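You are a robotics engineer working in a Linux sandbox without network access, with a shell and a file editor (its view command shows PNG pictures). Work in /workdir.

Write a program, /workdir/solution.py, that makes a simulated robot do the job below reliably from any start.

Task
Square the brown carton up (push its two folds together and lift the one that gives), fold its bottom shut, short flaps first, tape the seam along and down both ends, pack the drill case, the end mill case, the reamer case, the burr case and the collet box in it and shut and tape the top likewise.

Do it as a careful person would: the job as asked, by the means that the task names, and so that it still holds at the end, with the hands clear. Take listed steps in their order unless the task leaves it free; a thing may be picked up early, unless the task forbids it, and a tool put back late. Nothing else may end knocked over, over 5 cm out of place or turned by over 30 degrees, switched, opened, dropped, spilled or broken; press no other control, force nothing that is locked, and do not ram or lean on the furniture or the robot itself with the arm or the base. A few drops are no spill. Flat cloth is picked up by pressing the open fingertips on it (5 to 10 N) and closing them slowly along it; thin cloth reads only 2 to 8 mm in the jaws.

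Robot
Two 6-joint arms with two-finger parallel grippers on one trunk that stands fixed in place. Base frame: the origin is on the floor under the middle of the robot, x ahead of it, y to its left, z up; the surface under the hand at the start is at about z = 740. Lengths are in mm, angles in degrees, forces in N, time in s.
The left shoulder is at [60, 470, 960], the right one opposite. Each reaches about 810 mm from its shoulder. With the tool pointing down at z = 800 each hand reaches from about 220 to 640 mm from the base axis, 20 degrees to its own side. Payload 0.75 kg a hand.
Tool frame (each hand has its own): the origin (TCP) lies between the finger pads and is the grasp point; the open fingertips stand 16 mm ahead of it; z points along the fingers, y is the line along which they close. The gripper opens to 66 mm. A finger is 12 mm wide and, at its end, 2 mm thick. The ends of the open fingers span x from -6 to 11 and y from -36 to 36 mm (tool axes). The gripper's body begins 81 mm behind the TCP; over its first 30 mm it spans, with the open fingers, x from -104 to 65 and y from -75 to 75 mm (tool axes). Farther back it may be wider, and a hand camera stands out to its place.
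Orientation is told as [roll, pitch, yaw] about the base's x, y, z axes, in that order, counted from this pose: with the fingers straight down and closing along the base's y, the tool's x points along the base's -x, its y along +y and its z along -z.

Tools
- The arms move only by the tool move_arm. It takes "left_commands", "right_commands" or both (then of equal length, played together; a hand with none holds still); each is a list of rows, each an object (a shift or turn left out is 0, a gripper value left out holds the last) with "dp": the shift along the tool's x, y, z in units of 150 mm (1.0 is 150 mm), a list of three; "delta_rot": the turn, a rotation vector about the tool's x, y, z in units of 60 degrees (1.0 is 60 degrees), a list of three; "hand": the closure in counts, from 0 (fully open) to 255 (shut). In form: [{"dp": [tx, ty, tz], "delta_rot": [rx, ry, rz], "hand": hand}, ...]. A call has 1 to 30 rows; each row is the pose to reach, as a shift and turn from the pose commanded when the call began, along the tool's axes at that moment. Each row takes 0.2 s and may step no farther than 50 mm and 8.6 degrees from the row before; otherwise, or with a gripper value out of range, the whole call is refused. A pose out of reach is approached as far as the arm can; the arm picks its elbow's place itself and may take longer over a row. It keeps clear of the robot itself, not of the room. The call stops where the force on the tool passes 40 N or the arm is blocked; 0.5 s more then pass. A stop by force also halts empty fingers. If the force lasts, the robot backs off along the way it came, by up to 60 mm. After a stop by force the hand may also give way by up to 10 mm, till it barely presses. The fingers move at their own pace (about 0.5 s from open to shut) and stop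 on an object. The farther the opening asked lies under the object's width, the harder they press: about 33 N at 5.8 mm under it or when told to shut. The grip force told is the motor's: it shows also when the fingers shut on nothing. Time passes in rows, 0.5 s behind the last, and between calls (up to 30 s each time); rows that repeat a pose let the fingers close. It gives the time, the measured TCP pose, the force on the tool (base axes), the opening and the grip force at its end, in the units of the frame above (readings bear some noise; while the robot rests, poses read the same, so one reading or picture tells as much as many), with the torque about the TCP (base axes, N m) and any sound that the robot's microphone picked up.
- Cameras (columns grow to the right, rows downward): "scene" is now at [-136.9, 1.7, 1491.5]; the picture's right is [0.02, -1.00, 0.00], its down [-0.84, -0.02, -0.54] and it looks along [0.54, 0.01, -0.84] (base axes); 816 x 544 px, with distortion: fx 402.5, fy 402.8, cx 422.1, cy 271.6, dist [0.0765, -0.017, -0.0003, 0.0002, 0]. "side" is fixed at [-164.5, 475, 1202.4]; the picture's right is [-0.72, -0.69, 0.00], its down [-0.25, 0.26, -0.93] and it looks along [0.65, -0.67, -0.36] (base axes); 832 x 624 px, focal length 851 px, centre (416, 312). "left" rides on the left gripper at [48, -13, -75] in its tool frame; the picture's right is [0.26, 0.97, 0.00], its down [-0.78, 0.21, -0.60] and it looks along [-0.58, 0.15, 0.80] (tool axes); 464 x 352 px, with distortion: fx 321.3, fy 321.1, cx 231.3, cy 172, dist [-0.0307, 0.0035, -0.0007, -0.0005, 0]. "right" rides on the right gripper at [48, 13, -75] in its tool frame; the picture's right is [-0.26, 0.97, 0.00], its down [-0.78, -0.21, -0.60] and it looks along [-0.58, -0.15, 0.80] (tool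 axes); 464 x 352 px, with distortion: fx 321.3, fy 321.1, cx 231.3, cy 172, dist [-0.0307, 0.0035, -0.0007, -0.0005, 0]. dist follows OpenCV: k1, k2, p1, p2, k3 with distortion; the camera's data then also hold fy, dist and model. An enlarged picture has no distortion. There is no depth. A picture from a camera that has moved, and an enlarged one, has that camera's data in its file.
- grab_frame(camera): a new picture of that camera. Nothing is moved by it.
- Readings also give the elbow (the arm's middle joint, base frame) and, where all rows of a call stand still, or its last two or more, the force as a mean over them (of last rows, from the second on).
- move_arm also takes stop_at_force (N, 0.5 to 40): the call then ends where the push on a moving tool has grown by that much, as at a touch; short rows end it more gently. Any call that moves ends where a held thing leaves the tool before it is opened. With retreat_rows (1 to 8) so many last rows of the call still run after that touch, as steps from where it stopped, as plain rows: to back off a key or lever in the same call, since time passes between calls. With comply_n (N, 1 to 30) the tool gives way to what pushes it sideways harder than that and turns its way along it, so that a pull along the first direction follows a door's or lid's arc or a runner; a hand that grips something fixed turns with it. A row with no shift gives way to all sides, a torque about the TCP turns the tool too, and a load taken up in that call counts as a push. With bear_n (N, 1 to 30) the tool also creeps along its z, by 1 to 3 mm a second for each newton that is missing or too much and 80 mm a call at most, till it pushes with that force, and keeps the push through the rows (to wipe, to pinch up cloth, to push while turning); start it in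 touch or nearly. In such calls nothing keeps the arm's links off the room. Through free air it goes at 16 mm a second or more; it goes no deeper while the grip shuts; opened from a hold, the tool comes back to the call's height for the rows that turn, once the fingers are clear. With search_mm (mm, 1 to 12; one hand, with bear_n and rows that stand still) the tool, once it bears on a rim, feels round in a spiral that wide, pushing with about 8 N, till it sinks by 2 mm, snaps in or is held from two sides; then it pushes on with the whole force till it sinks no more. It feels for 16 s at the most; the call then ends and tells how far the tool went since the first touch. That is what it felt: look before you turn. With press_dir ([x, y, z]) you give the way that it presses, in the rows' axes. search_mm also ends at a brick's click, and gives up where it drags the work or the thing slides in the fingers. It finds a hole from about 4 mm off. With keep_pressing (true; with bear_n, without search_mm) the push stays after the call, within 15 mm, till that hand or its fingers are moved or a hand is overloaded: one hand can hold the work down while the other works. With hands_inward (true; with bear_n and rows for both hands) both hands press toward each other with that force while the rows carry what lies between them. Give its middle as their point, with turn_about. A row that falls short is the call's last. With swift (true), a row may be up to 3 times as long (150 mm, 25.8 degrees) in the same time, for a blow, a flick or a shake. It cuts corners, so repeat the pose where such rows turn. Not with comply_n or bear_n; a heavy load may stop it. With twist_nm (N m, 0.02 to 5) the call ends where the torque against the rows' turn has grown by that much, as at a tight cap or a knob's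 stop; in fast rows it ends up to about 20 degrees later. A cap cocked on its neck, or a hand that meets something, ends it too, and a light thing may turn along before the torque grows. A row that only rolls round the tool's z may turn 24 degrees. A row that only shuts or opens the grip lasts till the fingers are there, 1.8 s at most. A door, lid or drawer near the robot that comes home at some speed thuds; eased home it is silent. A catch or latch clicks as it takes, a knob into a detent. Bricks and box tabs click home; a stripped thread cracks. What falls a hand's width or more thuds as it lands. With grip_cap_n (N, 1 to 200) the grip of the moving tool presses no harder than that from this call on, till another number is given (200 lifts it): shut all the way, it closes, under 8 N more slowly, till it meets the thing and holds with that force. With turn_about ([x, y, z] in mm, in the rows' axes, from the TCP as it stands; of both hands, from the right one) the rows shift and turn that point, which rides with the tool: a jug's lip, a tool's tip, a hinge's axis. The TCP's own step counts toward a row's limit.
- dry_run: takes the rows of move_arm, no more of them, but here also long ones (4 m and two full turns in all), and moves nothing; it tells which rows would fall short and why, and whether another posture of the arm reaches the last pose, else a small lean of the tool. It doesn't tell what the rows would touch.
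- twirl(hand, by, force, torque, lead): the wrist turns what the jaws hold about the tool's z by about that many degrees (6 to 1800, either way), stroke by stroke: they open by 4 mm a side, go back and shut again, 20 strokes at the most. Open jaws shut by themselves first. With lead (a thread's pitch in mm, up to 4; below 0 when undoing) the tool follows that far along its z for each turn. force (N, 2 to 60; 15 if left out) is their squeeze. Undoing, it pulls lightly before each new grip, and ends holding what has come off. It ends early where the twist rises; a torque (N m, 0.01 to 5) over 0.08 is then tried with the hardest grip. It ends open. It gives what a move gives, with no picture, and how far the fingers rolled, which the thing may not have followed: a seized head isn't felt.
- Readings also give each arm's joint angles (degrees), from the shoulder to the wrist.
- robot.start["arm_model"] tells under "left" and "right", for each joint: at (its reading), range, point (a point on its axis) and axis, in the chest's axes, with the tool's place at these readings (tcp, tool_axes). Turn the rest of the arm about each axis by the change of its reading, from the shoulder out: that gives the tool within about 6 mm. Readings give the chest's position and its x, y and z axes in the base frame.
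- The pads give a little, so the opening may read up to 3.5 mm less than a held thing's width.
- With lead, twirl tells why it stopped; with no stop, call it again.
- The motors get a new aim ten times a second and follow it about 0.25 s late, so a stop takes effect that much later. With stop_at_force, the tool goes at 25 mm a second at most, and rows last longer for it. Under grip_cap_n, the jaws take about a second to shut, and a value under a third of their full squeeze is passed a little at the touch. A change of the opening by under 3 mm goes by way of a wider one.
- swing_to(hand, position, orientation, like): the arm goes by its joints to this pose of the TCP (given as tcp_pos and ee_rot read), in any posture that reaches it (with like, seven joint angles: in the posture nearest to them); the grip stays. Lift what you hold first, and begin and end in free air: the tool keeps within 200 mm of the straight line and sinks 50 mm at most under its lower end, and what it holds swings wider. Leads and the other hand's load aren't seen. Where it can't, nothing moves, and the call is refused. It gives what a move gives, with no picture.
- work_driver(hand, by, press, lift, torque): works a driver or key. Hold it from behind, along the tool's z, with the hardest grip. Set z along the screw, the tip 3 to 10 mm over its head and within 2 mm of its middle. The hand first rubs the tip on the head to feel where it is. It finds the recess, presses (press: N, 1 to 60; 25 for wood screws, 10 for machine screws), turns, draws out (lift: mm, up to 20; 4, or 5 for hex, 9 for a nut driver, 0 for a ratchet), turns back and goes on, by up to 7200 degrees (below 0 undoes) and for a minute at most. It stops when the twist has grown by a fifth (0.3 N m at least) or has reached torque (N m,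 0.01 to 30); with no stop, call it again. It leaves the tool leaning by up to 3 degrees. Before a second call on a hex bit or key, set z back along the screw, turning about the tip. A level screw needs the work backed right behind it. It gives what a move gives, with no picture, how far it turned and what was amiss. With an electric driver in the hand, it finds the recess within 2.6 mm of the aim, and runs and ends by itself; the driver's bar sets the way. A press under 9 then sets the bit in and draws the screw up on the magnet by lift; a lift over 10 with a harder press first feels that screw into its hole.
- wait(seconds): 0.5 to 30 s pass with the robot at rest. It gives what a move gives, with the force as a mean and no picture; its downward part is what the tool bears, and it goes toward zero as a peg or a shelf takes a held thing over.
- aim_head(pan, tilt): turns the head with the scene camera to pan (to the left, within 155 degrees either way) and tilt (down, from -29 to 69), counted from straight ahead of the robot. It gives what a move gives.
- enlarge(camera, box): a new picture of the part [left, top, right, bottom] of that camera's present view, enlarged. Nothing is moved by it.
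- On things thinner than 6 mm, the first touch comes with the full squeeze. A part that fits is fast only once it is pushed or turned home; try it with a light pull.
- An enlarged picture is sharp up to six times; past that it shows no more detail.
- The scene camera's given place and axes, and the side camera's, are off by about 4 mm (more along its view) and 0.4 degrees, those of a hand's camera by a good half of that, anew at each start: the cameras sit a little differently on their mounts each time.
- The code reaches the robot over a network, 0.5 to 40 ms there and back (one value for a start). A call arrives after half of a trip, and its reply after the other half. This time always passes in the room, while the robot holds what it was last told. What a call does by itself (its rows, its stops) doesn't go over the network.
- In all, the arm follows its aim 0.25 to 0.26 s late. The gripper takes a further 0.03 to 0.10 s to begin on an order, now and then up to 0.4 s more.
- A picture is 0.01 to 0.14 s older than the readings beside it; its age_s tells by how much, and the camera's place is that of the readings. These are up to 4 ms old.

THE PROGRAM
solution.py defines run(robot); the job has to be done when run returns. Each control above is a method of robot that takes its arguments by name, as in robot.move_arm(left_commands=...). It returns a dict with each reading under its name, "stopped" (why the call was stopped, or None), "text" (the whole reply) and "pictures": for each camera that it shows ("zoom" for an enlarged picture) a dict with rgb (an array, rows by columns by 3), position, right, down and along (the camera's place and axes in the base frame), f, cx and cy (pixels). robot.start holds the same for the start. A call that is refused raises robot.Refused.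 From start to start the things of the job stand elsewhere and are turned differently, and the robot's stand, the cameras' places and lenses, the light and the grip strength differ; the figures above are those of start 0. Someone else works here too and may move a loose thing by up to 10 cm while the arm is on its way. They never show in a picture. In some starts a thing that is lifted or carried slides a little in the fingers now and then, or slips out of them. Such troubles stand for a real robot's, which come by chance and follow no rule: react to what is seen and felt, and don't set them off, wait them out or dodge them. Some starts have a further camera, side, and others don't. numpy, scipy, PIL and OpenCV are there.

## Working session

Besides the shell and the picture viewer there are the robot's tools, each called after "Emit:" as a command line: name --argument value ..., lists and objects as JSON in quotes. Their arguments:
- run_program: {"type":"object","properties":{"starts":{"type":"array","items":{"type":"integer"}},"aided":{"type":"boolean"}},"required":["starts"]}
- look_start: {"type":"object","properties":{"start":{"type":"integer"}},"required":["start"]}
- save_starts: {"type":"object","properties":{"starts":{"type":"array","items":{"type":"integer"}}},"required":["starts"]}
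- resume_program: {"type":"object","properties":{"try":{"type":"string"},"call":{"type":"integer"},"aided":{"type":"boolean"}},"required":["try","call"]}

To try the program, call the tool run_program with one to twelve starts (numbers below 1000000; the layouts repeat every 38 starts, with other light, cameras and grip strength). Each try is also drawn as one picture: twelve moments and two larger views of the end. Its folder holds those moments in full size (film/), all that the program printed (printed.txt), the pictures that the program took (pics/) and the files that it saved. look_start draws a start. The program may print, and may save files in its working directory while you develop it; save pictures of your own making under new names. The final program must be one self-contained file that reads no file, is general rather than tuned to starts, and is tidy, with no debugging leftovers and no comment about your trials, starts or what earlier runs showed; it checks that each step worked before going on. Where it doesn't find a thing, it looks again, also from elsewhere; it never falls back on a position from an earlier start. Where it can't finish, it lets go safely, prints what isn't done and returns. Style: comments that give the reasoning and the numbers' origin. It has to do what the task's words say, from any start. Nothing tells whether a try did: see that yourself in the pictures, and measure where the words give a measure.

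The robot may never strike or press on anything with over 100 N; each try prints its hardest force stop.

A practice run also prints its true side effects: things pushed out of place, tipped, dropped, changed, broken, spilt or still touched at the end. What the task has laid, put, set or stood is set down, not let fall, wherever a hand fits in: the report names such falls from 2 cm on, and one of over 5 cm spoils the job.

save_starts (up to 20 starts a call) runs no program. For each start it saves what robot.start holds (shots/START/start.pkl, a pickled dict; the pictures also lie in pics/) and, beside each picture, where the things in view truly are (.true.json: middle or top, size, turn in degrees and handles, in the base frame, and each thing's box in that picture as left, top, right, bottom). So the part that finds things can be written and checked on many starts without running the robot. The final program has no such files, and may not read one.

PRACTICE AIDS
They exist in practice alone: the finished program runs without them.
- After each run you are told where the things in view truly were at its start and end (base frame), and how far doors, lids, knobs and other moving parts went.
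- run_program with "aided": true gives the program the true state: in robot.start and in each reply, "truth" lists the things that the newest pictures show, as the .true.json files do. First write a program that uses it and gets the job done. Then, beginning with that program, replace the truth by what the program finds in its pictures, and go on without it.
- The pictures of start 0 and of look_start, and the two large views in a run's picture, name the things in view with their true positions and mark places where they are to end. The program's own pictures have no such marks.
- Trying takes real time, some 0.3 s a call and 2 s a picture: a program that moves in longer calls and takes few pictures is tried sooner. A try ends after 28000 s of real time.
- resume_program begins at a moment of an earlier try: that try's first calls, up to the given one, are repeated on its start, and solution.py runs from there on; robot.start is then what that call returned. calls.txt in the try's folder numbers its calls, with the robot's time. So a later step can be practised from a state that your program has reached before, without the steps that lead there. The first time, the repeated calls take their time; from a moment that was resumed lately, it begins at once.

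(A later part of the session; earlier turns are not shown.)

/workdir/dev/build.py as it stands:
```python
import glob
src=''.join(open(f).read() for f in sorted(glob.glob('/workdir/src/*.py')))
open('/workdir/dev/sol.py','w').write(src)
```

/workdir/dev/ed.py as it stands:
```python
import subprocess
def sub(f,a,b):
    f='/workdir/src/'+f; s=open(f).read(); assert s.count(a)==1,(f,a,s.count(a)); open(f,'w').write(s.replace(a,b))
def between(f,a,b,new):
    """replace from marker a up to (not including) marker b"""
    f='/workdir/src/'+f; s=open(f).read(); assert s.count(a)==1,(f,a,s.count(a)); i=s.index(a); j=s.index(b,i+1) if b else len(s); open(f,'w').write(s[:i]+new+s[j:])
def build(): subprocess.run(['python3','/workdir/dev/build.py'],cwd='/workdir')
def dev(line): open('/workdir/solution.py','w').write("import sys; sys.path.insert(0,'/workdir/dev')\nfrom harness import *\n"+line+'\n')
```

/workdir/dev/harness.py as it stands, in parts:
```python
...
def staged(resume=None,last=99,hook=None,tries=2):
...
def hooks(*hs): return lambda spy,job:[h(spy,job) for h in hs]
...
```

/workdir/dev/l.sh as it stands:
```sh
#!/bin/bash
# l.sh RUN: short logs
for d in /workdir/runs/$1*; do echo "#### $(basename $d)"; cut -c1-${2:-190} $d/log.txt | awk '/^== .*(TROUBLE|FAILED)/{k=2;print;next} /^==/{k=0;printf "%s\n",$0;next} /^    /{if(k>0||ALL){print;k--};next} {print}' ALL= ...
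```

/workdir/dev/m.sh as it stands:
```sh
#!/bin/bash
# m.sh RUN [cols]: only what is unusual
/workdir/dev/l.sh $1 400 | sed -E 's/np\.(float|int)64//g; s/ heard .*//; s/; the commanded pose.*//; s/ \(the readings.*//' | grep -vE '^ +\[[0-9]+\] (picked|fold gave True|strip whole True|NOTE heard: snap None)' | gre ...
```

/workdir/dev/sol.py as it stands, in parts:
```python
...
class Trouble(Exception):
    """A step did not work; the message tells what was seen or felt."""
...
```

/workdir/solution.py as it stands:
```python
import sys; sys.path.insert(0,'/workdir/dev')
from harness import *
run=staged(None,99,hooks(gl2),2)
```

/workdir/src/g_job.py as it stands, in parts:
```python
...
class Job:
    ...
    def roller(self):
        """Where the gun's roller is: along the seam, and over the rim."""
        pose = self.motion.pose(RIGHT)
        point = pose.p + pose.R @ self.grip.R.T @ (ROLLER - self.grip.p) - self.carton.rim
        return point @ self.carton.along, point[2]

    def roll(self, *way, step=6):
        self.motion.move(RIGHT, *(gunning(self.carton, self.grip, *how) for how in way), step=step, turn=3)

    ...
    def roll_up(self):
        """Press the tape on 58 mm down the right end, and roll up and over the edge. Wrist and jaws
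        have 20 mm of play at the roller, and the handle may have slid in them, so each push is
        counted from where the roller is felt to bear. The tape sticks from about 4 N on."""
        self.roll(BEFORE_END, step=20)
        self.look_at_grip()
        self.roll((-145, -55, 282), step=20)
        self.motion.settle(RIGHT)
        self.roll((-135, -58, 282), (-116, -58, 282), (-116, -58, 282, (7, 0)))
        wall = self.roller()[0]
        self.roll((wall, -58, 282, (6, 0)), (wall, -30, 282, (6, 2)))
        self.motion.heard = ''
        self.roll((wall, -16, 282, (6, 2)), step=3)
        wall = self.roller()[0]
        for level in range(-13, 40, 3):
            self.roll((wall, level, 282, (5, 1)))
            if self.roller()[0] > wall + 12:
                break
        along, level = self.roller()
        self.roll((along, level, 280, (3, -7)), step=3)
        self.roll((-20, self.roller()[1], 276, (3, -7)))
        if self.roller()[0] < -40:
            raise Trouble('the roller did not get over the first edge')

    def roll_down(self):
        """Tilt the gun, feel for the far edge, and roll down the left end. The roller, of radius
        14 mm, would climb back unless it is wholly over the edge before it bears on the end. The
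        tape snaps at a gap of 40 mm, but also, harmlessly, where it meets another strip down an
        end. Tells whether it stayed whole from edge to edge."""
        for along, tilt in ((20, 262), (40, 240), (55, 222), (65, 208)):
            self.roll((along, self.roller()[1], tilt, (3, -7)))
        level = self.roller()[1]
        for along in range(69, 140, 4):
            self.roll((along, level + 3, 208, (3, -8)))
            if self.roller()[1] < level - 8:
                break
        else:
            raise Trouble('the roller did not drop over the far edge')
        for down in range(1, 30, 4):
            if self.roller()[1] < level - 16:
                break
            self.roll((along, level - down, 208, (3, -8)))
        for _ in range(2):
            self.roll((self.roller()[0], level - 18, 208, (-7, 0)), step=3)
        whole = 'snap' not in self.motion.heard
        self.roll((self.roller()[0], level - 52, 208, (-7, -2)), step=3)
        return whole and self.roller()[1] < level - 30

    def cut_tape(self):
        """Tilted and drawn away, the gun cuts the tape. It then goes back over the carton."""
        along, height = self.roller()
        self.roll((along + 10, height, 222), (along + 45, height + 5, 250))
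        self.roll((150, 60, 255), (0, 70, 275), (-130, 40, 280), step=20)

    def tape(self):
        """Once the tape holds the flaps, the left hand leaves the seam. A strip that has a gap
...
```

```bash
cd /workdir/dev; ./m.sh 100 150 | grep -v " roll \["| cut -c1-150; grep -E "roll \[|strip|NOTE|Trying|grip" ../runs/100_start102/log.txt | awk '/true|strip|NOTE|Trying|grip|rip|snap/' | cut -c5-130 | head -64
```

```text
#### 100_start101
== [136] 1 make room t=311 cpu=53
  [220] NOTE  stopped in row 1 (left hand): the held thing left the tool
  [228] fold_short_flaps [327.0, -160.0, 864.0] -41.0 90 bbf=-1.4 fbf=-0.1 ftf=0.1 rbf=105.4 rtf=0 rw=87.3
  [252] fold_long_flaps [338.0, -165.0, 864.0] -34.0 90 bbf=90.5 bw=90.9 fbf=90.4 ftf=0.1 lbf=94.2 ltf=0 lw=89.1 rbf=92.7 rw=89.1
  [266] grip [-48.5 -17.5  -4. ] 49
  [291] NOTE heard: snap, rip None
  [318] strip whole False
  [322] grip [-55.5 -17.5  -4.7] 51
== [391] 4 fold and tape its bottom t=785 cpu=110
== [542] 11 pack the collet box t=1083 cpu=166
  [577] fold_short_flaps [434.0, -46.0, 790.0] -42.0 90 btf=-68.2 rtf=85.3 rw=89.1
  [609] fold_long_flaps [435.0, -44.0, 790.0] -42.0 90 bbf=90 btf=89.8 bw=90.7 fbf=90 ftf=90.3 lbf=89.7 ltf=90 lw=89.3 rtf=90
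  [623] grip [-50.3 -17.5  -3.6] 51
  [628] NOTE heard: rip, snap, rip None
  [675] NOTE heard: rip, rip, snap, rip None
== [697] 12 fold and tape its top t=1369 cpu=215
#### 100_start102
== [96] 1 make room t=223 cpu=38
  [167] fold_short_flaps [330.0, -163.0, 864.0] -42.0 90 bbf=-1.3 fbf=1.4 ftf=0.5 rbf=101.6 rw=87.4
  [189] fold_long_flaps [345.0, -165.0, 864.0] -36.0 90 bbf=90.4 bw=90.5 fbf=90.4 ftf=-0 lbf=91.8 ltf=0 lw=89.5 rbf=91.7 rw=89.5
  [203] grip [-57.7 -17.5  -6. ] 53
  [227] NOTE heard: snap, rip None
  [256] strip whole False
  [260] grip [-62.1 -17.5  -6.3] 53
  [284] NOTE heard: snap, rip None
  [311] strip whole False
  [315] grip [-67.3 -17.5  -6.2] 56
  [336] NOTE heard: snap, rip None
  [364] strip whole False
  at seal:2267 > tape:2234
Trying to fold and tape its bottom: the tape did not run in one piece.
== [367] TROUBLE t=658 cpu=83
    [344.0, -161.0, 864.0] -37.0 90 bbf=90.4 btf=1.6 bw=90.6 fbf=90.1 lbf=91.6 lw=89.4 rbf=91.7 rw=89.4
    true [ 391.1 -100.1  863.8] yaw -37.0 up [ 0.  0. -1.] th 89.4 | seen [391.2 -99.2 144.2  -0.  912.   90.   90.   90.   90. ]
  [401] fold_long_flaps [347.0, -154.0, 864.0] -36.0 90 bbf=90.4 btf=2.6 bw=90.6 fbf=90.1 lbf=91.6 ltf=0 lw=89.4 rbf=91.7 rw=89.4
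  [415] grip [-54.9 -17.5  -6.2] 52
  [446] NOTE heard: snap, rip, rip, rip None
  [474] strip whole False
  [478] grip [-63.7 -17.5  -7.8] 52
  [503] NOTE heard: snap, rip None
  [530] strip whole False
  [534] grip [-69.4 -17.5  -7.8] 57
  [556] NOTE heard: snap, rip None
  [587] NOTE heard: snap, rip, rip None
  [588] strip whole False
  at seal:2267 > tape:2229 > cut_tape:2217 > f:187 > roll:2146
Trying to fold and tape its bottom: the right hand cannot reach [ 563. -199. 1154.].
== [590] TROUBLE t=963 cpu=116
    [343.0, -151.0, 864.0] -37.0 90 bbf=90.4 btf=1.2 bw=90.8 fbf=90.1 lbf=91.4 lw=89.2 rbf=91.3 rw=89.2
    true [389.5 -90.  863.8] yaw -36.7 up [-0.  0. -1.] th 89.2 | seen [396.1 -89.9 144.4   1.3 912.   90.   90.   90.   90. ]
  [625] fold_long_flaps [344.0, -148.0, 864.0] -36.0 90 bbf=90.4 btf=2.2 bw=90.8 fbf=90.1 lbf=91.4 ltf=0 lw=89.2 rbf=91.3 rw=89.2
  [639] grip [-58.6 -17.5  -8.6] 50
  [664] NOTE heard: snap, rip None
  [692] strip whole False
  [696] grip [-63.  -17.5  -9.8] 50
  [721] NOTE heard: snap, rip, rip None
  [749] strip whole False
  [753] grip [-71.7 -17.5 -11.8] 54
  [776] NOTE heard: snap, rip, rip, rip None
  [801] strip whole False
  at seal:2267 > tape:2234
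Trying to fold and tape its bottom: the tape did not run in one piece.
== [804] TROUBLE t=1261 cpu=145
    [340.0, -145.0, 864.0] -37.0 90 bbf=90.4 btf=0.6 bw=90.9 fbf=90 lbf=91.2 lw=89.1 rbf=91.1 rw=89.1
    true [387.  -84.  863.8] yaw -36.9 up [ 0.  0. -1.] th 89.1 | seen [391.1 -82.5 144.1  -0.1 912.   90.   90.   90.   90. ]
== [805] FAILED t=1261 cpu=146
    [340.0, -145.0, 864.0] -37.0 90 bbf=90.4 btf=0.6 bw=90.9 fbf=90 lbf=91.2 lw=89.1 rbf=91.1 rw=89.1
    true [387.  -84.  863.8] yaw -36.9 up [ 0.  0. -1.] th 89.1 | seen [391.1 -82.5 144.1  -0.1 912.   90.   90.   90.   90. ]
#### 100_start105
== [132] 1 make room t=302 cpu=49
  [205] NOTE  stopped in row 1 (left hand): the held thing left the tool
  [213] fold_short_flaps [325.0, -160.0, 864.0] -42.0 90 bbf=-1.4 fbf=-0.2 ftf=0.3 rbf=105.9 rtf=-0 rw=87.3
  [238] fold_long_flaps [343.0, -168.0, 864.0] -33.0 90 bbf=90.5 btf=0.7 bw=89.8 fbf=90.6 lbf=94.2 ltf=0 lw=90.2 rbf=94.6 rw=90.2
  [251] grip [-58.  -17.5  -4.3] 54
  [273] NOTE heard: snap, rip None
  [306] strip whole False
  [310] grip [-59.3 -17.5  -4. ] 53
  [357] strip whole False
  [361] grip [-61.1 -17.5  -3.5] 51
== [426] 4 fold and tape its bottom t=813 cpu=105
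== [575] 11 pack the collet box t=1108 cpu=161
  [610] fold_short_flaps [435.0, -45.0, 790.0] -41.0 90 btf=-73.3 bw=90 rtf=85.8 rw=90
  [640] fold_long_flaps [438.0, -38.0, 790.0] -40.0 90 bbf=90 btf=90.3 bw=90 fbf=90 ftf=90.3 lbf=89.7 ltf=90 lw=90 rtf=90
  [653] grip [-57.8 -17.5  -3.1] 53
  [658] NOTE heard: rip, snap, rip None
  [705] NOTE heard: rip, snap, rip None
== [727] 12 fold and tape its top t=1394 cpu=209
#### 100_start106
== [132] 1 make room t=304 cpu=49
  [218] NOTE  stopped in row 2 (left hand): the held thing left the tool
  [226] fold_short_flaps [325.0, -158.0, 864.0] -44.0 90 bbf=-1.3 fbf=-0.6 rbf=103.8 rtf=-0 rw=87.4
  [251] fold_long_flaps [335.0, -164.0, 864.0] -38.0 90 bbf=90.4 bw=92.5 fbf=90.4 ftf=-0.2 lbf=93.3 ltf=0 lw=87.5 rbf=93.3 rw=87.5
  [265] grip [-60.3 -17.5  -3.3] 55
== [342] 4 fold and tape its bottom t=740 cpu=101
== [496] 11 pack the collet box t=1050 cpu=155
  [531] fold_short_flaps [436.0, -46.0, 790.0] -43.0 90 btf=-68.7 bw=92.6 rtf=86.5 rw=87.4
  [562] fold_long_flaps [438.0, -45.0, 790.0] -43.0 90 bbf=90 btf=90.3 bw=91.6 fbf=90 ftf=90.3 lbf=89.7 ltf=90 lw=88.4 rtf=90
  [576] grip [-58.6 -17.5  -2.5] 55
  [581] NOTE heard: rip, snap, rip None
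  [631] NOTE heard: rip, snap, rip None
== [653] 12 fold and tape its top t=1349 cpu=208
03] grip [-57.7 -17.5  -6. ] 53
[207] roll [-116  -58  282    7    0] read [-100.8  -53.7] true [-118.5    4.   -61.2] 280 box [-2.6  2.2] w 22.2 
[209] roll [-101  -30  282    6    2] read [-91.3 -22.1] true [-118.7    3.   -32.1] 276 box [-2.5  2.1] w 23.3  rip
[211] roll [-101  -16  282    6    2] read [-91.7  -9.2] true [-118.6    2.9  -20.1] 276 box [-2.5  2.1] w 23.3 
[214] roll [-92  -7 282   5   1] read [-91.4  -5.2]  w 23.3  rip
[216] roll [-92  -4 282   5   1] read [-91.5  -0.1] true [-117.4    2.9   -9.7] 276 box [-2.5  2. ] w 23.3 
[220] roll [-92   5 282   5   1] read [-89.   13.5] true [-115.9    2.7    2.4] 276 box [-2.5  2. ] w 23.1  rip
[222] roll [-92   8 282   5   1] read [-82.4  19.8] true [-107.2    1.9    8.9] 277 box [-2.5  2. ] w 22.9 
[224] roll [-92  11 282   5   1] read [-63.7  25.4] true [-72.2  -3.9  18.7] 283 box [-2.3  1.8] w 22.0 
[226] roll [-64  25 280   3  -7] read [-50.2  19.4] true [-60.8   8.6  13.6] 280 box [-2.3  1.8] w 21.9 
27] NOTE heard: snap, rip None
[228] roll [-20  19 276   3  -7] read [-5.2 18.8] true [-14.2   6.8  13.7] 277 box [-2.3  1.8] w 21.9  snap, rip
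[233] roll [ 20  17 262   3  -7] read [34.3 16.8] true [26.7  6.  13.6] 263 box [0.1 1.9] w 21.9  rip, rip
[235] roll [ 40  17 240   3  -7] read [57.1 15.5] true [49.6  7.8 13.4] 242 box [0.2 1.8] w 21.9  rip
[236] roll [ 55  15 222   3  -7] read [65.8 14.7]  w 21.9  rip
[240] roll [ 77  16 208   3  -8] read [87.5 13.3]  w 21.9  rip
[242] roll [ 85  16 208   3  -8] read [95.1 13.5]  w 21.9  rip
[245] roll [ 93  16 208   3  -8] read [103.2  13.1] true [94.6  5.2 14.1] 209 box [0.2 1.8] w 21.9 
[248] roll [101  16 208   3  -8] read [120.    4.9] true [112.4   4.2   4.1] 211 box [0.1 1.7] w 21.9 
[251] roll [101   8 208   3  -8] read [122.7  -5.2] true [115.9   6.5  -6.4] 212 box [0.1 1.7] w 21.9 
[253] roll [123  -5 208  -7   0] read [110.3  10.2] true [115.9   0.8  -7.3] 214 box [0.1 1.7] w 22.9  rip
[256] roll [108 -39 208  -7  -2] read [106.7 -26.3] true [117.    2.5 -48.3] 216 box [-0.2  1.5] w 23.6  rip, rip
56] strip whole False
58] NOTE heard: snap None
[258] roll [-130   40  280] read [-131.5   51. ]  w 22.0  snap
60] grip [-62.1 -17.5  -6.3] 53
[264] roll [-116  -58  282    7    0] read [-100.8  -55.4] true [-115.9    1.4  -62.5] 281 box [-0.1  1.5] w 22.1 
[266] roll [-101  -30  282    6    2] read [-89.8 -25.9] true [-117.1    1.3  -37.5] 277 box [-0.1  1.4] w 22.9  rip
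[268] roll [-101  -16  282    6    2] read [-90.2  -8.2] true [-116.5    0.1  -19.5] 277 box [-0.1  1.4] w 22.9 
[270] roll [-90 -10 282   5   1] read [-89.   -6.1]  w 22.9  rip
[274] roll [-90  -1 282   5   1] read [-88.8   1.6] true [-116.4    4.4   -9.5] 276 box [-0.1  1.4] w 22.9 
[278] roll [-90   8 282   5   1] read [-81.1  19.1] true [-109.     0.6    7.5] 277 box [-0.   1.2] w 22.9  rip
[281] roll [-90  14 282   5   1] read [-56.6  26.1] true [-68.5  -2.4  19. ] 283 box [-0.   1.2] w 21.6 
[283] roll [-57  26 280   3  -7] read [-43.5  19.8] true [-52.1   7.2  14.3] 281 box [-0.   1.2] w 21.5 
84] NOTE heard: snap, rip None
[285] roll [-20  20 276   3  -7] read [-6.9 17.6] true [-11.9   4.2  14.7] 278 box [-0.   1.2] w 21.5  snap, rip
[287] roll [ 20  18 262   3  -7] read [37.2 17.8] true [29.5  3.4 13.8] 264 box [-0.   1.2] w 21.5  rip, rip
[289] roll [ 40  18 240   3  -7] read [56.3 16.6] true [48.   2.2 13.4] 242 box [-0.   1.2] w 21.5  rip
[291] roll [ 55  17 222   3  -7] read [66.9 15.7] true [60.4  2.  12.6] 224 box [-0.   1.2] w 21.5  rip
[292] roll [ 65  16 208   3  -7] read [76.3 13.8]  w 21.5  rip
[297] roll [ 85  17 208   3  -8] read [99.  12.6]  w 21.5  rip
[299] roll [ 89  17 208   3  -8] read [101.6  12.9] true [91.3  0.6 14.2] 209 box [-0.   1.2] w 21.5 
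[302] roll [ 97  17 208   3  -8] read [113.8  11. ] true [109.1   4.1   7.1] 211 box [-0.   1.2] w 21.5 
[304] roll [101  17 208   3  -8] read [122.6   2.8] true [115.3   4.1  -0.1] 212 box [-0.   1.2] w 21.5 
[307] roll [123  -4 208  -7   0] read [110.7  12.1] true [114.1  -2.4  -5.1] 213 box [-0.2  1.1] w 23.0 
[309] roll [111  -4 208  -7   0] read [109.    2.8] true [114.7  -0.7 -16. ] 214 box [-0.4  0.9] w 23.2  rip
[311] roll [109 -38 208  -7  -2] read [107.9 -27. ] true [115.7  -1.2 -48.2] 215 box [-0.4  0.9] w 23.3  rip, rip
11] strip whole False
13] NOTE heard: snap None
[313] roll [-130   40  280] read [-134.2   49.1]  w 22.0  snap
15] grip [-67.3 -17.5  -6.2] 56
[319] roll [-116  -58  282    7    0] read [-98.3 -54. ] true [-116.3    4.8  -63.2] 280 box [-0.4  0.9] w 22.6 
[321] roll [-98 -30 282   6   2] read [-91.5 -27.4] true [-114.2    0.8  -37.3] 278 box [-0.4  0.9] w 22.7  rip
[323] roll [-98 -16 282   6   2] read [-90.   -6.7] true [-116.5   -0.3  -17.4] 277 box [-0.4  0.9] w 22.7  rip
[326] roll [-90  -7 282   5   1] read [-90.9  -3.1]  w 22.7  rip
[329] roll [-90  -1 282   5   1] read [-90.2   5.7] true [-115.4    2.6   -4.8] 277 box [-0.4  0.9] w 22.7 
[330] roll [-90   2 282   5   1] read [-88.2  12.3]  w 22.7  rip
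[332] roll [-90   5 282   5   1] read [-82.1  18.2] true [-107.3   -0.3    8.2] 277 box [-0.4  0.9] w 22.7 
[335] roll [-78  22 280   3  -7] read [-62.1  18. ] true [-68.1   3.7  14.1] 282 box [-0.4  0.8] w 21.8 
36] NOTE heard: snap, rip None
[337] roll [-20  18 276   3  -7] read [-4.6 17.8] true [-11.5   5.8  14.1] 278 box [-0.4  0.8] w 21.8  snap, rip
[339] roll [ 20  18 262   3  -7] read [35.1 16.5] true [30.3  4.4 14.2] 264 box [-0.4  0.8] w 21.8  rip, rip
[341] roll [ 40  16 240   3  -7] read [52.1 15.9] true [47.1  6.1 13.4] 242 box [-0.4  0.8] w 21.8  rip
[343] roll [ 55  16 222   3  -7] read [64.6 14.7] true [59.   4.  12.3] 224 box [-0.4  0.8] w 22.1  rip
```

```bash
cd /workdir/dev; for s in 101 105 106; do echo "## $s"; grep -E "roll \[.* 208 +-7|roll \[.*208.*true|strip" ../runs/100_start$s/log.txt | awk '/-7 +[0-9-]+\] read|strip/ || /read \[ ?1[0-9][0-9]/' | sed 's/box.*w / w /' | cut -c5-120; done
```

```text
## 101
[309] roll [ 89  16 208   3  -8] read [100.8  12.8] true [99.5 -1.7 12. ] 210  w 21.6 
[312] roll [ 97  16 208   3  -8] read [120.   3.] true [119.4  -0.2   1.7] 212  w 21.6 
[314] roll [121  -5 208  -7   0] read [113.6   5.7]  w 21.7  rip
[316] roll [114  -5 208  -7   0] read [110.4   4.4] true [118.5  -0.8  -8.1] 212  w 22.5 
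[318] roll [110 -39 208  -7  -2] read [109.1 -30.5] true [118.3   1.  -44.8] 213  w 22.5  rip, rip
18] strip whole False
[362] roll [ 93  13 208   3  -8] read [105.9   8.7] true [111.4   1.9   9.1] 209  w 21.5 
[364] roll [ 97  13 208   3  -8] read [117.9  -4.4] true [120.2   3.9  -2.3] 211  w 21.5 
[366] roll [118  -8 208  -7   0] read [110.7   0.5]  w 22.1  rip
[368] roll [111  -8 208  -7   0] read [107.   -2.1] true [118.7   0.1 -13.2] 212  w 22.4 
[370] roll [107 -42 208  -7  -2] read [104.7 -33.3] true [120.   -0.3 -47.3] 214  w 22.5  rip, rip
70] strip whole True
[668] roll [ 93  13 208   3  -8] read [111.7   3. ] true [114.3   6.7   3.8] 210  w 21.7 
[671] roll [ 97   9 208   3  -8] read [115.1  -7.1] true [117.6   6.4  -7.3] 211  w 21.7 
[673] roll [115  -8 208  -7   0] read [109.8   0.7] true [117.7   0.6  -7.1] 211  w 21.7  rip
[674] roll [110  -8 208  -7   0] read [105.2  -3.2]  w 22.6 
[676] roll [105 -42 208  -7  -2] read [102.5 -36.3] true [117.3  -4.1 -51.1] 213  w 22.5  rip, rip, snap, rip
76] strip whole True
## 105
[291] roll [ 89  13 208   3  -8] read [107.4   8.5] true [111.4   1.5   7.1] 210  w 21.9 
[294] roll [ 97  13 208   3  -8] read [116.1   2.7] true [115.9   0.3   4.8] 210  w 21.9 
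[298] roll [105   9 208   3  -8] read [124.8  -1.7] true [124.3   2.   -1. ] 210  w 21.9 
[302] roll [124  -8 208  -7   0] read [94.9 14.3] true [95.8 -2.4 15.1] 205  w 21.9 
[304] roll [ 95  -8 208  -7   0] read [62.1 12.1] true [63.8 -0.9 13.3] 203  w 21.9  snap
[306] roll [ 62 -42 208  -7  -2] read [27.5 -3.2] true [21.6 -3.5 11.2] 196  w 22.5  rip, rip
06] strip whole False
[345] roll [ 89  14 208   3  -8] read [104.4  10.7] true [105.7  -1.   11.4] 208  w 21.5 
[347] roll [ 93  14 208   3  -8] read [113.5   4.3] true [112.4   0.    7.2] 209  w 21.5 
[350] roll [ 97  10 208   3  -8] read [120.2  -4.5] true [119.5   2.3  -4.2] 210  w 21.5 
[353] roll [120  -7 208  -7   0] read [111.5   8.1] true [117.3  -4.3   2.2] 210  w 21.9  rip
[355] roll [112  -7 208  -7   0] read [103.6  14.8] true [110.3  -5.7   8.3] 207  w 21.9 
[357] roll [104 -41 208  -7  -2] read [110.4   3.2] true [110.5  -6.    6. ] 202  w 21.7 
57] strip whole False
[399] roll [ 97  13 208   3  -8] read [116.5   0.2] true [117.5   4.4   1.1] 210  w 21.6 
[401] roll [118  -8 208  -7   0] read [110.1   1.5]  w 22.1  rip
[403] roll [110  -8 208  -7   0] read [104.3  -1.4] true [118.6  -3.  -16.3] 212  w 22.8 
[405] roll [104 -42 208  -7  -2] read [104.4 -34. ] true [118.1  -4.8 -48.9] 213  w 22.8  rip, rip
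05] strip whole True
[698] roll [ 93  11 208   3  -8] read [108.6   4.5] true [112.2   3.6   4.2] 208  w 21.5 
[700] roll [ 97  11 208   3  -8] read [118.5  -8.4] true [117.7   4.   -9.1] 210  w 21.8 
[702] roll [119 -10 208  -7   0] read [111.2  -1.3] true [115.1  -2.   -7.7] 209  w 22.0  rip
[704] roll [111 -10 208  -7   0] read [105.7  -8.8] true [116.2  -4.6 -21.9] 211  w 22.6  rip
[706] roll [106 -44 208  -7  -2] read [104.7 -38.1] true [115.9  -7.7 -52.5] 212  w 22.8  rip, snap, rip
06] strip whole True
## 106
[312] roll [ 97   5 208   3  -8] read [103.2   0.3] true [96.6  2.2 11.3] 204  w 22.1 
[315] roll [105   5 208   3  -8] read [120.1 -14.1] true [123.2   8.2 -15.4] 211  w 21.7 
[317] roll [120 -16 208  -7   0] read [107.2  -5.2] true [113.5   2.4 -13.8] 210  w 22.2  rip
[319] roll [107 -16 208  -7   0] read [ 99.7 -12.4] true [111.9   1.7 -27.1] 212  w 23.2  rip
[321] roll [100 -50 208  -7  -2] read [ 99.2 -43.8] true [111.8   1.6 -59.1] 213  w 23.2  rip
21] strip whole True
[622] roll [ 93   9 208   3  -8] read [102.7   4.2] true [95.3 -0.2 12.9] 205  w 22.2 
[624] roll [ 97   9 208   3  -8] read [115.8  -2.1] true [115.5   6.6  -6.9] 210  w 22.2 
[626] roll [101   9 208   3  -8] read [118.8 -11.1] true [116.7   4.7 -10.6] 211  w 21.7 
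[628] roll [119 -12 208  -7   0] read [109.3  -3.3] true [112.6  -2.2 -10.7] 210  w 22.1  rip
[630] roll [109 -12 208  -7   0] read [103.6 -11.2] true [112.8  -0.9 -25.3] 212  w 22.9  rip
[632] roll [104 -46 208  -7  -2] read [103.5 -40.8] true [113.3  -2.2 -55.3] 213  w 22.9  rip, snap, rip
32] strip whole True
```

```bash
cd /workdir/dev; python3 - <<'EOF'
from ed import *
between('g_job.py','        for level in range(-13, 40, 3):','    def roll_down(self):','''        for level in range(-12, 40, 2):
            self.roll((wall, level, 282, (5, 1)))
            ahead = self.roller()[0] - wall
            if ahead > 3:
                break
        else:
            raise Trouble('the roller did not come to the first edge')
        # The roller's middle is now about as far over the rim as it is ahead of the wall. The push
        # is eased, or the soft arm would make it leap too far for the tape.
        self.roll((wall, level, 282, (2, 1)), step=3)
        for top in level - min(ahead, 14) + vec(12, 17, 22):
            self.roll((wall, top + 5, 281, (2, 0)), (wall + 8, top, 280, (2, -7)), (wall + 15, top, 279, (3, -7)), step=3)
            if self.roller()[0] > wall + 14:
                return self.roll((-20, self.roller()[1], 276, (3, -7)))
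        raise Trouble('the roller did not get over the first edge')

''')
sub('g_job.py','''        for down in range(1, 30, 4):
            if self.roller()[1] < level - 16:''','''        for down in range(1, 40, 4):
            if self.roller()[1] < level - 22:''')
sub('g_job.py','level - 18, 208, (-7, 0))','level - 25, 208, (-7, 0))')
sub('g_job.py','level - 52, 208, (-7, -2))','level - 54, 208, (-7, -2))')
sub('g_job.py','(0, 70, 275), (-130, 40, 280), step=20)','(0, 60, 275), (-120, 32, 280), step=20)')
build()
dev("run=staged(None,4,hooks(gl2),1)")
EOF
cat > r.sh <<'EOF'
#!/bin/bash
# r.sh RUN: the edges of each strip
for d in /workdir/runs/$1*; do echo "## $(basename $d)"; grep -E "roll \[|strip|NOTE|Trying|^== .* (4|12) |TROUBLE" $d/log.txt | awk '/strip|Trying|^==/ || /snap/&&!/NOTE/ || /208 +-7/ || /282 +2 +1|279 +3/ || /282 +6 +2/&&/rip/' | sed 's/box.*w / w /; s/ heard .*//' | sed 's/^ *//' | cut -c1-125; done
EOF
chmod +x r.sh
```

```text
(no output)
```

Emit:
run_program --starts '[102,105,107]' --aided true

```text
start 102: the program ran to its end; ended at 585 s after 284 calls; force stops 0; side effects: none; picture: runs/101_start102/film.png
truly, at the start (base frame, mm): brown carton middle [468.0, -145.0, 742.0], turned -90.0 degrees; drill case middle [639.0, 294.0, 751.0], turned -131.0 degrees; brown carton inside top [426.0, -145.0, 818.0], turned -90.0 degrees; end mill case middle [322.0, 185.0, 752.0], turned 55.0 degrees; reamer case middle [502.0, 189.0, 753.0], turned 175.0 degrees; burr case middle [587.0, 71.0, 750.0], turned 131.0 degrees; collet box middle [451.0, 97.0, 764.0], turned -91.0 degrees; brown carton left bottom flap middle [386.0, -119.0, 748.0], turned to 0.0 degrees (shut 90.0, open 0.0); brown carton front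 bottom flap middle [382.0, -145.0, 742.0], turned to 0.0 degrees (shut 90.0, open 0.0); brown carton left wall middle [468.0, -120.0, 748.0], turned to 2.0 degrees (shut 90.0, open 0.0); brown carton back bottom flap middle [381.0, -294.0, 751.0], turned to 0.0 degrees (shut 90.0, open 0.0); brown carton right bottom flap middle [384.0, -320.0, 744.0], turned to -0.0 degrees (shut 90.0, open 0.0); brown carton back wall middle [467.0, -295.0, 751.0], turned to 178.0 degrees (shut 90.0, open 0.0); brown carton left top flap middle [551.0, -120.0, 748.0], turned to 0.0 degrees (shut 90.0, open 0.0); brown carton right wall middle [467.0, -320.0, 744.0], turned to 2.0 degrees (shut 90.0, open 0.0); brown carton front top flap middle [554.0, -146.0, 742.0], turned to 0.0 degrees (shut 90.0, open 0.0)
truly, at the end (base frame, mm): brown carton middle [341.0, -159.0, 864.0], turned -36.0 degrees; drill case middle [639.0, 294.0, 751.0], turned -131.0 degrees; brown carton inside top [386.0, -97.0, 906.0], turned -36.0 degrees; end mill case middle [322.0, 185.0, 752.0], turned 55.0 degrees; reamer case middle [502.0, 189.0, 753.0], turned 175.0 degrees; burr case middle [485.0, 310.0, 750.0], turned -90.0 degrees; collet box middle [561.0, 343.0, 764.0], turned 90.0 degrees; brown carton front bottom flap middle [364.0, -128.0, 912.0], turned to 90.3 degrees (shut 90.0, open 0.0); brown carton right bottom flap middle [440.0, -135.0, 907.0], turned to 92.6 degrees (shut 90.0, open 0.0); blue tape gun middle [446.0, -536.0, 769.0], turned 14.0 degrees; brown carton right wall middle [470.0, -159.0, 864.0], turned to 88.2 degrees (shut 90.0, open 0.0); brown carton back bottom flap middle [413.0, -68.0, 912.0], turned to 90.4 degrees (shut 90.0, open 0.0); brown carton left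 bottom flap middle [336.0, -61.0, 906.0], turned to 92.7 degrees (shut 90.0, open 0.0); brown carton back wall middle [436.0, -38.0, 864.0], turned to 91.8 degrees (shut 90.0, open 0.0); brown carton front top flap middle [341.0, -159.0, 778.0], turned to -0.4 degrees (shut 90.0, open 0.0); brown carton left wall middle [306.0, -38.0, 864.0], turned to 88.2 degrees (shut 90.0, open 0.0)
truly, parts that move: brown carton left bottom flap turns from 90 (shut) to 0 (open) degrees: 0 at the start, 0 to 161.5 on the way, 92.7 at the end; brown carton front bottom flap turns from 90 (shut) to 0 (open) degrees: 0 at the start, -0.2 to 90.4 on the way, 90.3 at the end; brown carton left wall turns from 90 (shut) to 0 (open) degrees: 2 at the start, 2 to 99.4 on the way, 88.2 at the end; brown carton back bottom flap turns from 90 (shut) to 0 (open) degrees: 0 at the start, -0.1 to 90.4 on the way, 90.4 at the end; brown carton right bottom flap turns from 90 (shut) to 0 (open) degrees: -0 at the start, -0 to 161.3 on the way, 92.6 at the end; brown carton back wall turns from 90 (shut) to 0 (open) degrees: 178 at the start, 80.6 to 178 on the way, 91.8 at the end; brown carton left top flap turns from 90 (shut) to 0 (open) degrees: 0 at the start, 0 to 0 on the way, 0 at the end; brown carton right wall turns from 90 (shut) to 0 (open) degrees: 2 at the start, 2 to 99.4 on the way, 88.2 at the end

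start 105: the program ran to its end; ended at 731 s after 345 calls; force stops 0; side effects: none; picture: runs/101_start105/film.png
truly, at the start (base frame, mm): brown carton middle [382.0, -247.0, 742.0], turned -58.0 degrees; drill case middle [355.0, -1.0, 751.0], turned -150.0 degrees; brown carton inside top [346.0, -269.0, 818.0], turned -58.0 degrees; end mill case middle [579.0, 192.0, 752.0], turned 93.0 degrees; reamer case middle [368.0, 128.0, 753.0], turned 159.0 degrees; burr case middle [661.0, -106.0, 750.0], turned -14.0 degrees; collet box middle [529.0, 42.0, 764.0], turned -144.0 degrees; brown carton back wall middle [461.0, -374.0, 751.0], turned to 178.0 degrees (shut 90.0, open 0.0); brown carton back top flap middle [534.0, -329.0, 751.0], turned to 0.0 degrees (shut 90.0, open 0.0); brown carton right wall middle [474.0, -396.0, 744.0], turned to 2.0 degrees (shut 90.0, open 0.0); brown carton back bottom flap middle [388.0, -420.0, 751.0], turned to 0.0 degrees (shut 90.0, open 0.0); brown carton left wall middle [368.0, -226.0, 748.0], turned to 2.0 degrees (shut 90.0, open 0.0); brown carton right top flap middle [544.0, -352.0, 744.0], turned to -0.0 degrees (shut 90.0, open 0.0); brown carton front top flap middle [455.0, -201.0, 742.0], turned to 0.0 degrees (shut 90.0, open 0.0); brown carton left top flap middle [438.0, -182.0, 748.0], turned to 0.0 degrees (shut 90.0, open 0.0); brown carton right bottom flap middle [404.0, -439.0, 744.0], turned to -0.0 degrees (shut 90.0, open 0.0)
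truly, at the end (base frame, mm): brown carton middle [336.0, -155.0, 864.0], turned -33.0 degrees; drill case middle [328.0, 211.0, 751.0], turned 90.0 degrees; brown carton inside top [378.0, -91.0, 906.0], turned -33.0 degrees; end mill case middle [579.0, 192.0, 752.0], turned 93.0 degrees; reamer case middle [505.0, 216.0, 753.0], turned -90.0 degrees; burr case middle [553.0, -753.0, 750.0], turned -88.0 degrees; collet box middle [418.0, 238.0, 764.0], turned 89.0 degrees; brown carton front bottom flap middle [357.0, -123.0, 912.0], turned to 90.4 degrees (shut 90.0, open 0.0); brown carton right bottom flap middle [433.0, -125.0, 905.0], turned to 94.7 degrees (shut 90.0, open 0.0); brown carton right wall middle [464.0, -146.0, 864.0], turned to 89.3 degrees (shut 90.0, open 0.0); brown carton back bottom flap middle [400.0, -59.0, 912.0], turned to 90.6 degrees (shut 90.0, open 0.0); brown carton back wall middle [421.0, -27.0, 864.0], turned to 90.7 degrees (shut 90.0, open 0.0); brown carton left bottom flap middle [325.0, -57.0, 906.0], turned to 93.8 degrees (shut 90.0, open 0.0); brown carton front top flap middle [336.0, -156.0, 778.0], turned to -0.9 degrees (shut 90.0, open 0.0); brown carton left wall middle [293.0, -36.0, 864.0], turned to 89.3 degrees (shut 90.0, open 0.0); blue tape gun middle [540.0, -593.0, 769.0], turned 26.0 degrees
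truly, parts that move: brown carton back wall turns from 90 (shut) to 0 (open) degrees: 178 at the start, 82.9 to 178 on the way, 90.7 at the end; brown carton back top flap turns from 90 (shut) to 0 (open) degrees: 0 at the start, 0 to 3.7 on the way, 1.9 at the end; brown carton right wall turns from 90 (shut) to 0 (open) degrees: 2 at the start, 2 to 97.1 on the way, 89.3 at the end; brown carton back bottom flap turns from 90 (shut) to 0 (open) degrees: 0 at the start, -1.5 to 90.6 on the way, 90.6 at the end; brown carton left wall turns from 90 (shut) to 0 (open) degrees: 2 at the start, 2 to 97.1 on the way, 89.3 at the end; brown carton right top flap turns from 90 (shut) to 0 (open) degrees: -0 at the start, -0 to -0 on the way, -0 at the end; brown carton front top flap turns from 90 (shut) to 0 (open) degrees: 0 at the start, -0.9 to 1.1 on the way, -0.9 at the end; brown carton left top flap turns from 90 (shut) to 0 (open) degrees: 0 at the start, 0 to 0 on the way, 0 at the end

start 107: the program ran to its end; ended at 734 s after 349 calls; force stops 0; side effects: none; picture: runs/101_start107/film.png
truly, at the start (base frame, mm): brown carton middle [433.0, -295.0, 742.0], turned -98.0 degrees; drill case middle [343.0, -20.0, 751.0], turned -21.0 degrees; brown carton inside top [391.0, -289.0, 818.0], turned -98.0 degrees; end mill case middle [351.0, 104.0, 752.0], turned -65.0 degrees; reamer case middle [366.0, -99.0, 753.0], turned 10.0 degrees; burr case middle [487.0, -29.0, 750.0], turned 33.0 degrees; collet box middle [534.0, 110.0, 764.0], turned -96.0 degrees; brown carton back wall middle [411.0, -443.0, 751.0], turned to 178.0 degrees (shut 90.0, open 0.0); brown carton back bottom flap middle [326.0, -431.0, 751.0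], turned to 0.0 degrees (shut 90.0, open 0.0); brown carton back top flap middle [497.0, -456.0, 751.0], turned to 0.0 degrees (shut 90.0, open 0.0); brown carton right bottom flap middle [326.0, -457.0, 744.0], turned to -0.0 degrees (shut 90.0, open 0.0); brown carton left wall middle [436.0, -270.0, 748.0], turned to 2.0 degrees (shut 90.0, open 0.0); brown carton front bottom flap middle [347.0, -283.0, 742.0], turned to 0.0 degrees (shut 90.0, open 0.0); brown carton left bottom flap middle [355.0, -258.0, 748.0], turned to 0.0 degrees (shut 90.0, open 0.0); brown carton front top flap middle [518.0, -307.0, 742.0], turned to 0.0 degrees (shut 90.0, open 0.0); brown carton left top flap middle [518.0, -282.0, 748.0], turned to 0.0 degrees (shut 90.0, open 0.0)
truly, at the end (base frame, mm): brown carton middle [355.0, -160.0, 864.0], turned -32.0 degrees; drill case middle [314.0, 193.0, 751.0], turned 1.0 degrees; brown carton inside top [395.0, -95.0, 906.0], turned -32.0 degrees; end mill case middle [491.0, 170.0, 752.0], turned 90.0 degrees; reamer case middle [603.0, -641.0, 753.0], turned -89.0 degrees; burr case middle [301.0, -613.0, 750.0], turned -89.0 degrees; collet box middle [599.0, 197.0, 764.0], turned -90.0 degrees; brown carton front bottom flap middle [375.0, -127.0, 912.0], turned to 90.4 degrees (shut 90.0, open 0.0); brown carton right bottom flap middle [450.0, -128.0, 905.0], turned to 95.1 degrees (shut 90.0, open 0.0); brown carton right wall middle [482.0, -148.0, 864.0], turned to 89.4 degrees (shut 90.0, open 0.0); brown carton left bottom flap middle [341.0, -62.0, 906.0], turned to 94.0 degrees (shut 90.0, open 0.0); brown carton back bottom flap middle [417.0, -62.0, 912.0], turned to 90.6 degrees (shut 90.0, open 0.0); brown carton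 back wall middle [437.0, -30.0, 864.0], turned to 90.6 degrees (shut 90.0, open 0.0); brown carton front top flap middle [354.0, -160.0, 778.0], turned to -0.8 degrees (shut 90.0, open 0.0); blue tape gun middle [408.0, -681.0, 769.0], turned 10.0 degrees
truly, parts that move: brown carton back wall turns from 90 (shut) to 0 (open) degrees: 178 at the start, 81.8 to 178 on the way, 90.6 at the end; brown carton back bottom flap turns from 90 (shut) to 0 (open) degrees: 0 at the start, -1.5 to 90.6 on the way, 90.6 at the end; brown carton back top flap turns from 90 (shut) to 0 (open) degrees: 0 at the start, 0 to 3.9 on the way, 2 at the end; brown carton right bottom flap turns from 90 (shut) to 0 (open) degrees: -0 at the start, -0 to 162.8 on the way, 95.1 at the end; brown carton left wall turns from 90 (shut) to 0 (open) degrees: 2 at the start, 2 to 98.2 on the way, 89.4 at the end; brown carton front bottom flap turns from 90 (shut) to 0 (open) degrees: 0 at the start, -0.2 to 90.6 on the way, 90.4 at the end; brown carton left bottom flap turns from 90 (shut) to 0 (open) degrees: 0 at the start, 0 to 161.2 on the way, 94 at the end; brown carton front top flap turns from 90 (shut) to 0 (open) degrees: 0 at the start, -2 to 0.9 on the way, -0.8 at the end
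```

```bash
cd /workdir/dev; ./r.sh 101
```

```text
## 101_start102
[209] roll [-102  -30  282    6    2] read [-93.7 -29. ] true [-117.6    4.2  -37.9] 277  w 23.0  rip
[226] roll [-94   8 282   2   1] read [-89.4  14.2] true [-114.3    2.5    4.5] 277  w 22.6 
[228] roll [-79  17 279   3  -7] read [-63.4  16.4] true [-68.5   3.1  13.9] 281  w 21.9  rip
[260] roll [123 -18 208  -7   0] read [110.   -5.9] true [113.7  -0.1 -18.3] 212  w 22.7 
[261] roll [110 -18 208  -7   0] read [105.4 -12.6]  w 23.4  rip
[263] roll [105 -47 208  -7  -2] read [105.3 -38.9] true [112.8   3.  -57.2] 215  w 23.5  rip
[263] strip whole True
[265] roll [-120   32  280] read [-122.9   34.9]  w 22.1  snap
== [284] 4 fold and tape its bottom t=585 cpu=87
## 101_start105
Trying to make room: the collet box is not squarely in the jaws (0.0 mm).
== [85] TROUBLE t=203 cpu=35
[275] roll [-106  -30  282    6    2] read [-101.5  -28. ] true [-115.2   -2.1  -31.2] 279  w 22.3  rip
[289] roll [-101    2  282    2    1] read [-93.3  13.2]  w 22.3 
[291] roll [-86   5 279   3  -7] read [-103.1   -9.4] true [-114.1   10.4  -10.8] 275  w 22.0 
[293] roll [-86  10 279   3  -7] read [-73.3  13.5] true [-77.1  -0.5  13. ] 280  w 21.7  rip
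[321] roll [118 -14 208  -7   0] read [109.9  -2. ] true [117.5  -2.7 -10. ] 210  w 22.0  rip
[322] roll [110 -14 208  -7   0] read [107.   -4.9]  w 22.6 
[324] roll [107 -43 208  -7  -2] read [106.2 -29.4] true [116.7  -7.5 -42. ] 212  w 22.6  rip, rip
[324] strip whole True
[326] roll [-120   32  280] read [-123.3   39.6]  w 21.9  snap
== [345] 4 fold and tape its bottom t=730 cpu=116
## 101_start107
[277] roll [-100  -30  282    6    2] read [-92.4 -37.1] true [-120.1   -4.9  -43.2] 277  w 22.6  rip
[279] roll [-100  -16  282    6    2] read [-92.3 -14.6] true [-120.    -7.5  -20.5] 277  w 22.6  rip
[293] roll [-92   8 282   2   1] read [-86.1  13.3]  w 22.5 
[295] roll [-77  15 279   3  -7] read [-66.3  11.8] true [-74.1  -7.8  12.1] 280  w 21.9  rip
[325] roll [121 -24 208  -7   0] read [105.4 -14.4] true [110.4  -9.6 -28.9] 211  w 22.7 
[326] roll [105 -24 208  -7   0] read [101.5 -21.4]  w 23.0  rip
[328] roll [102 -53 208  -7  -2] read [101.4 -46.8] true [108.2 -10.7 -63.3] 212  w 23.1  rip
[328] strip whole True
[330] roll [-120   32  280] read [-122.2   30. ]  w 22.1  snap
== [349] 4 fold and tape its bottom t=734 cpu=117
```

```bash
cd /workdir/dev; mkdir -p ../bak/101; cp ../src/*.py ../bak/101/; python3 - <<'EOF'
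from ed import *
dev("run=staged(None,99,hooks(gl2),2)")
EOF
```

```text
(no output)
```

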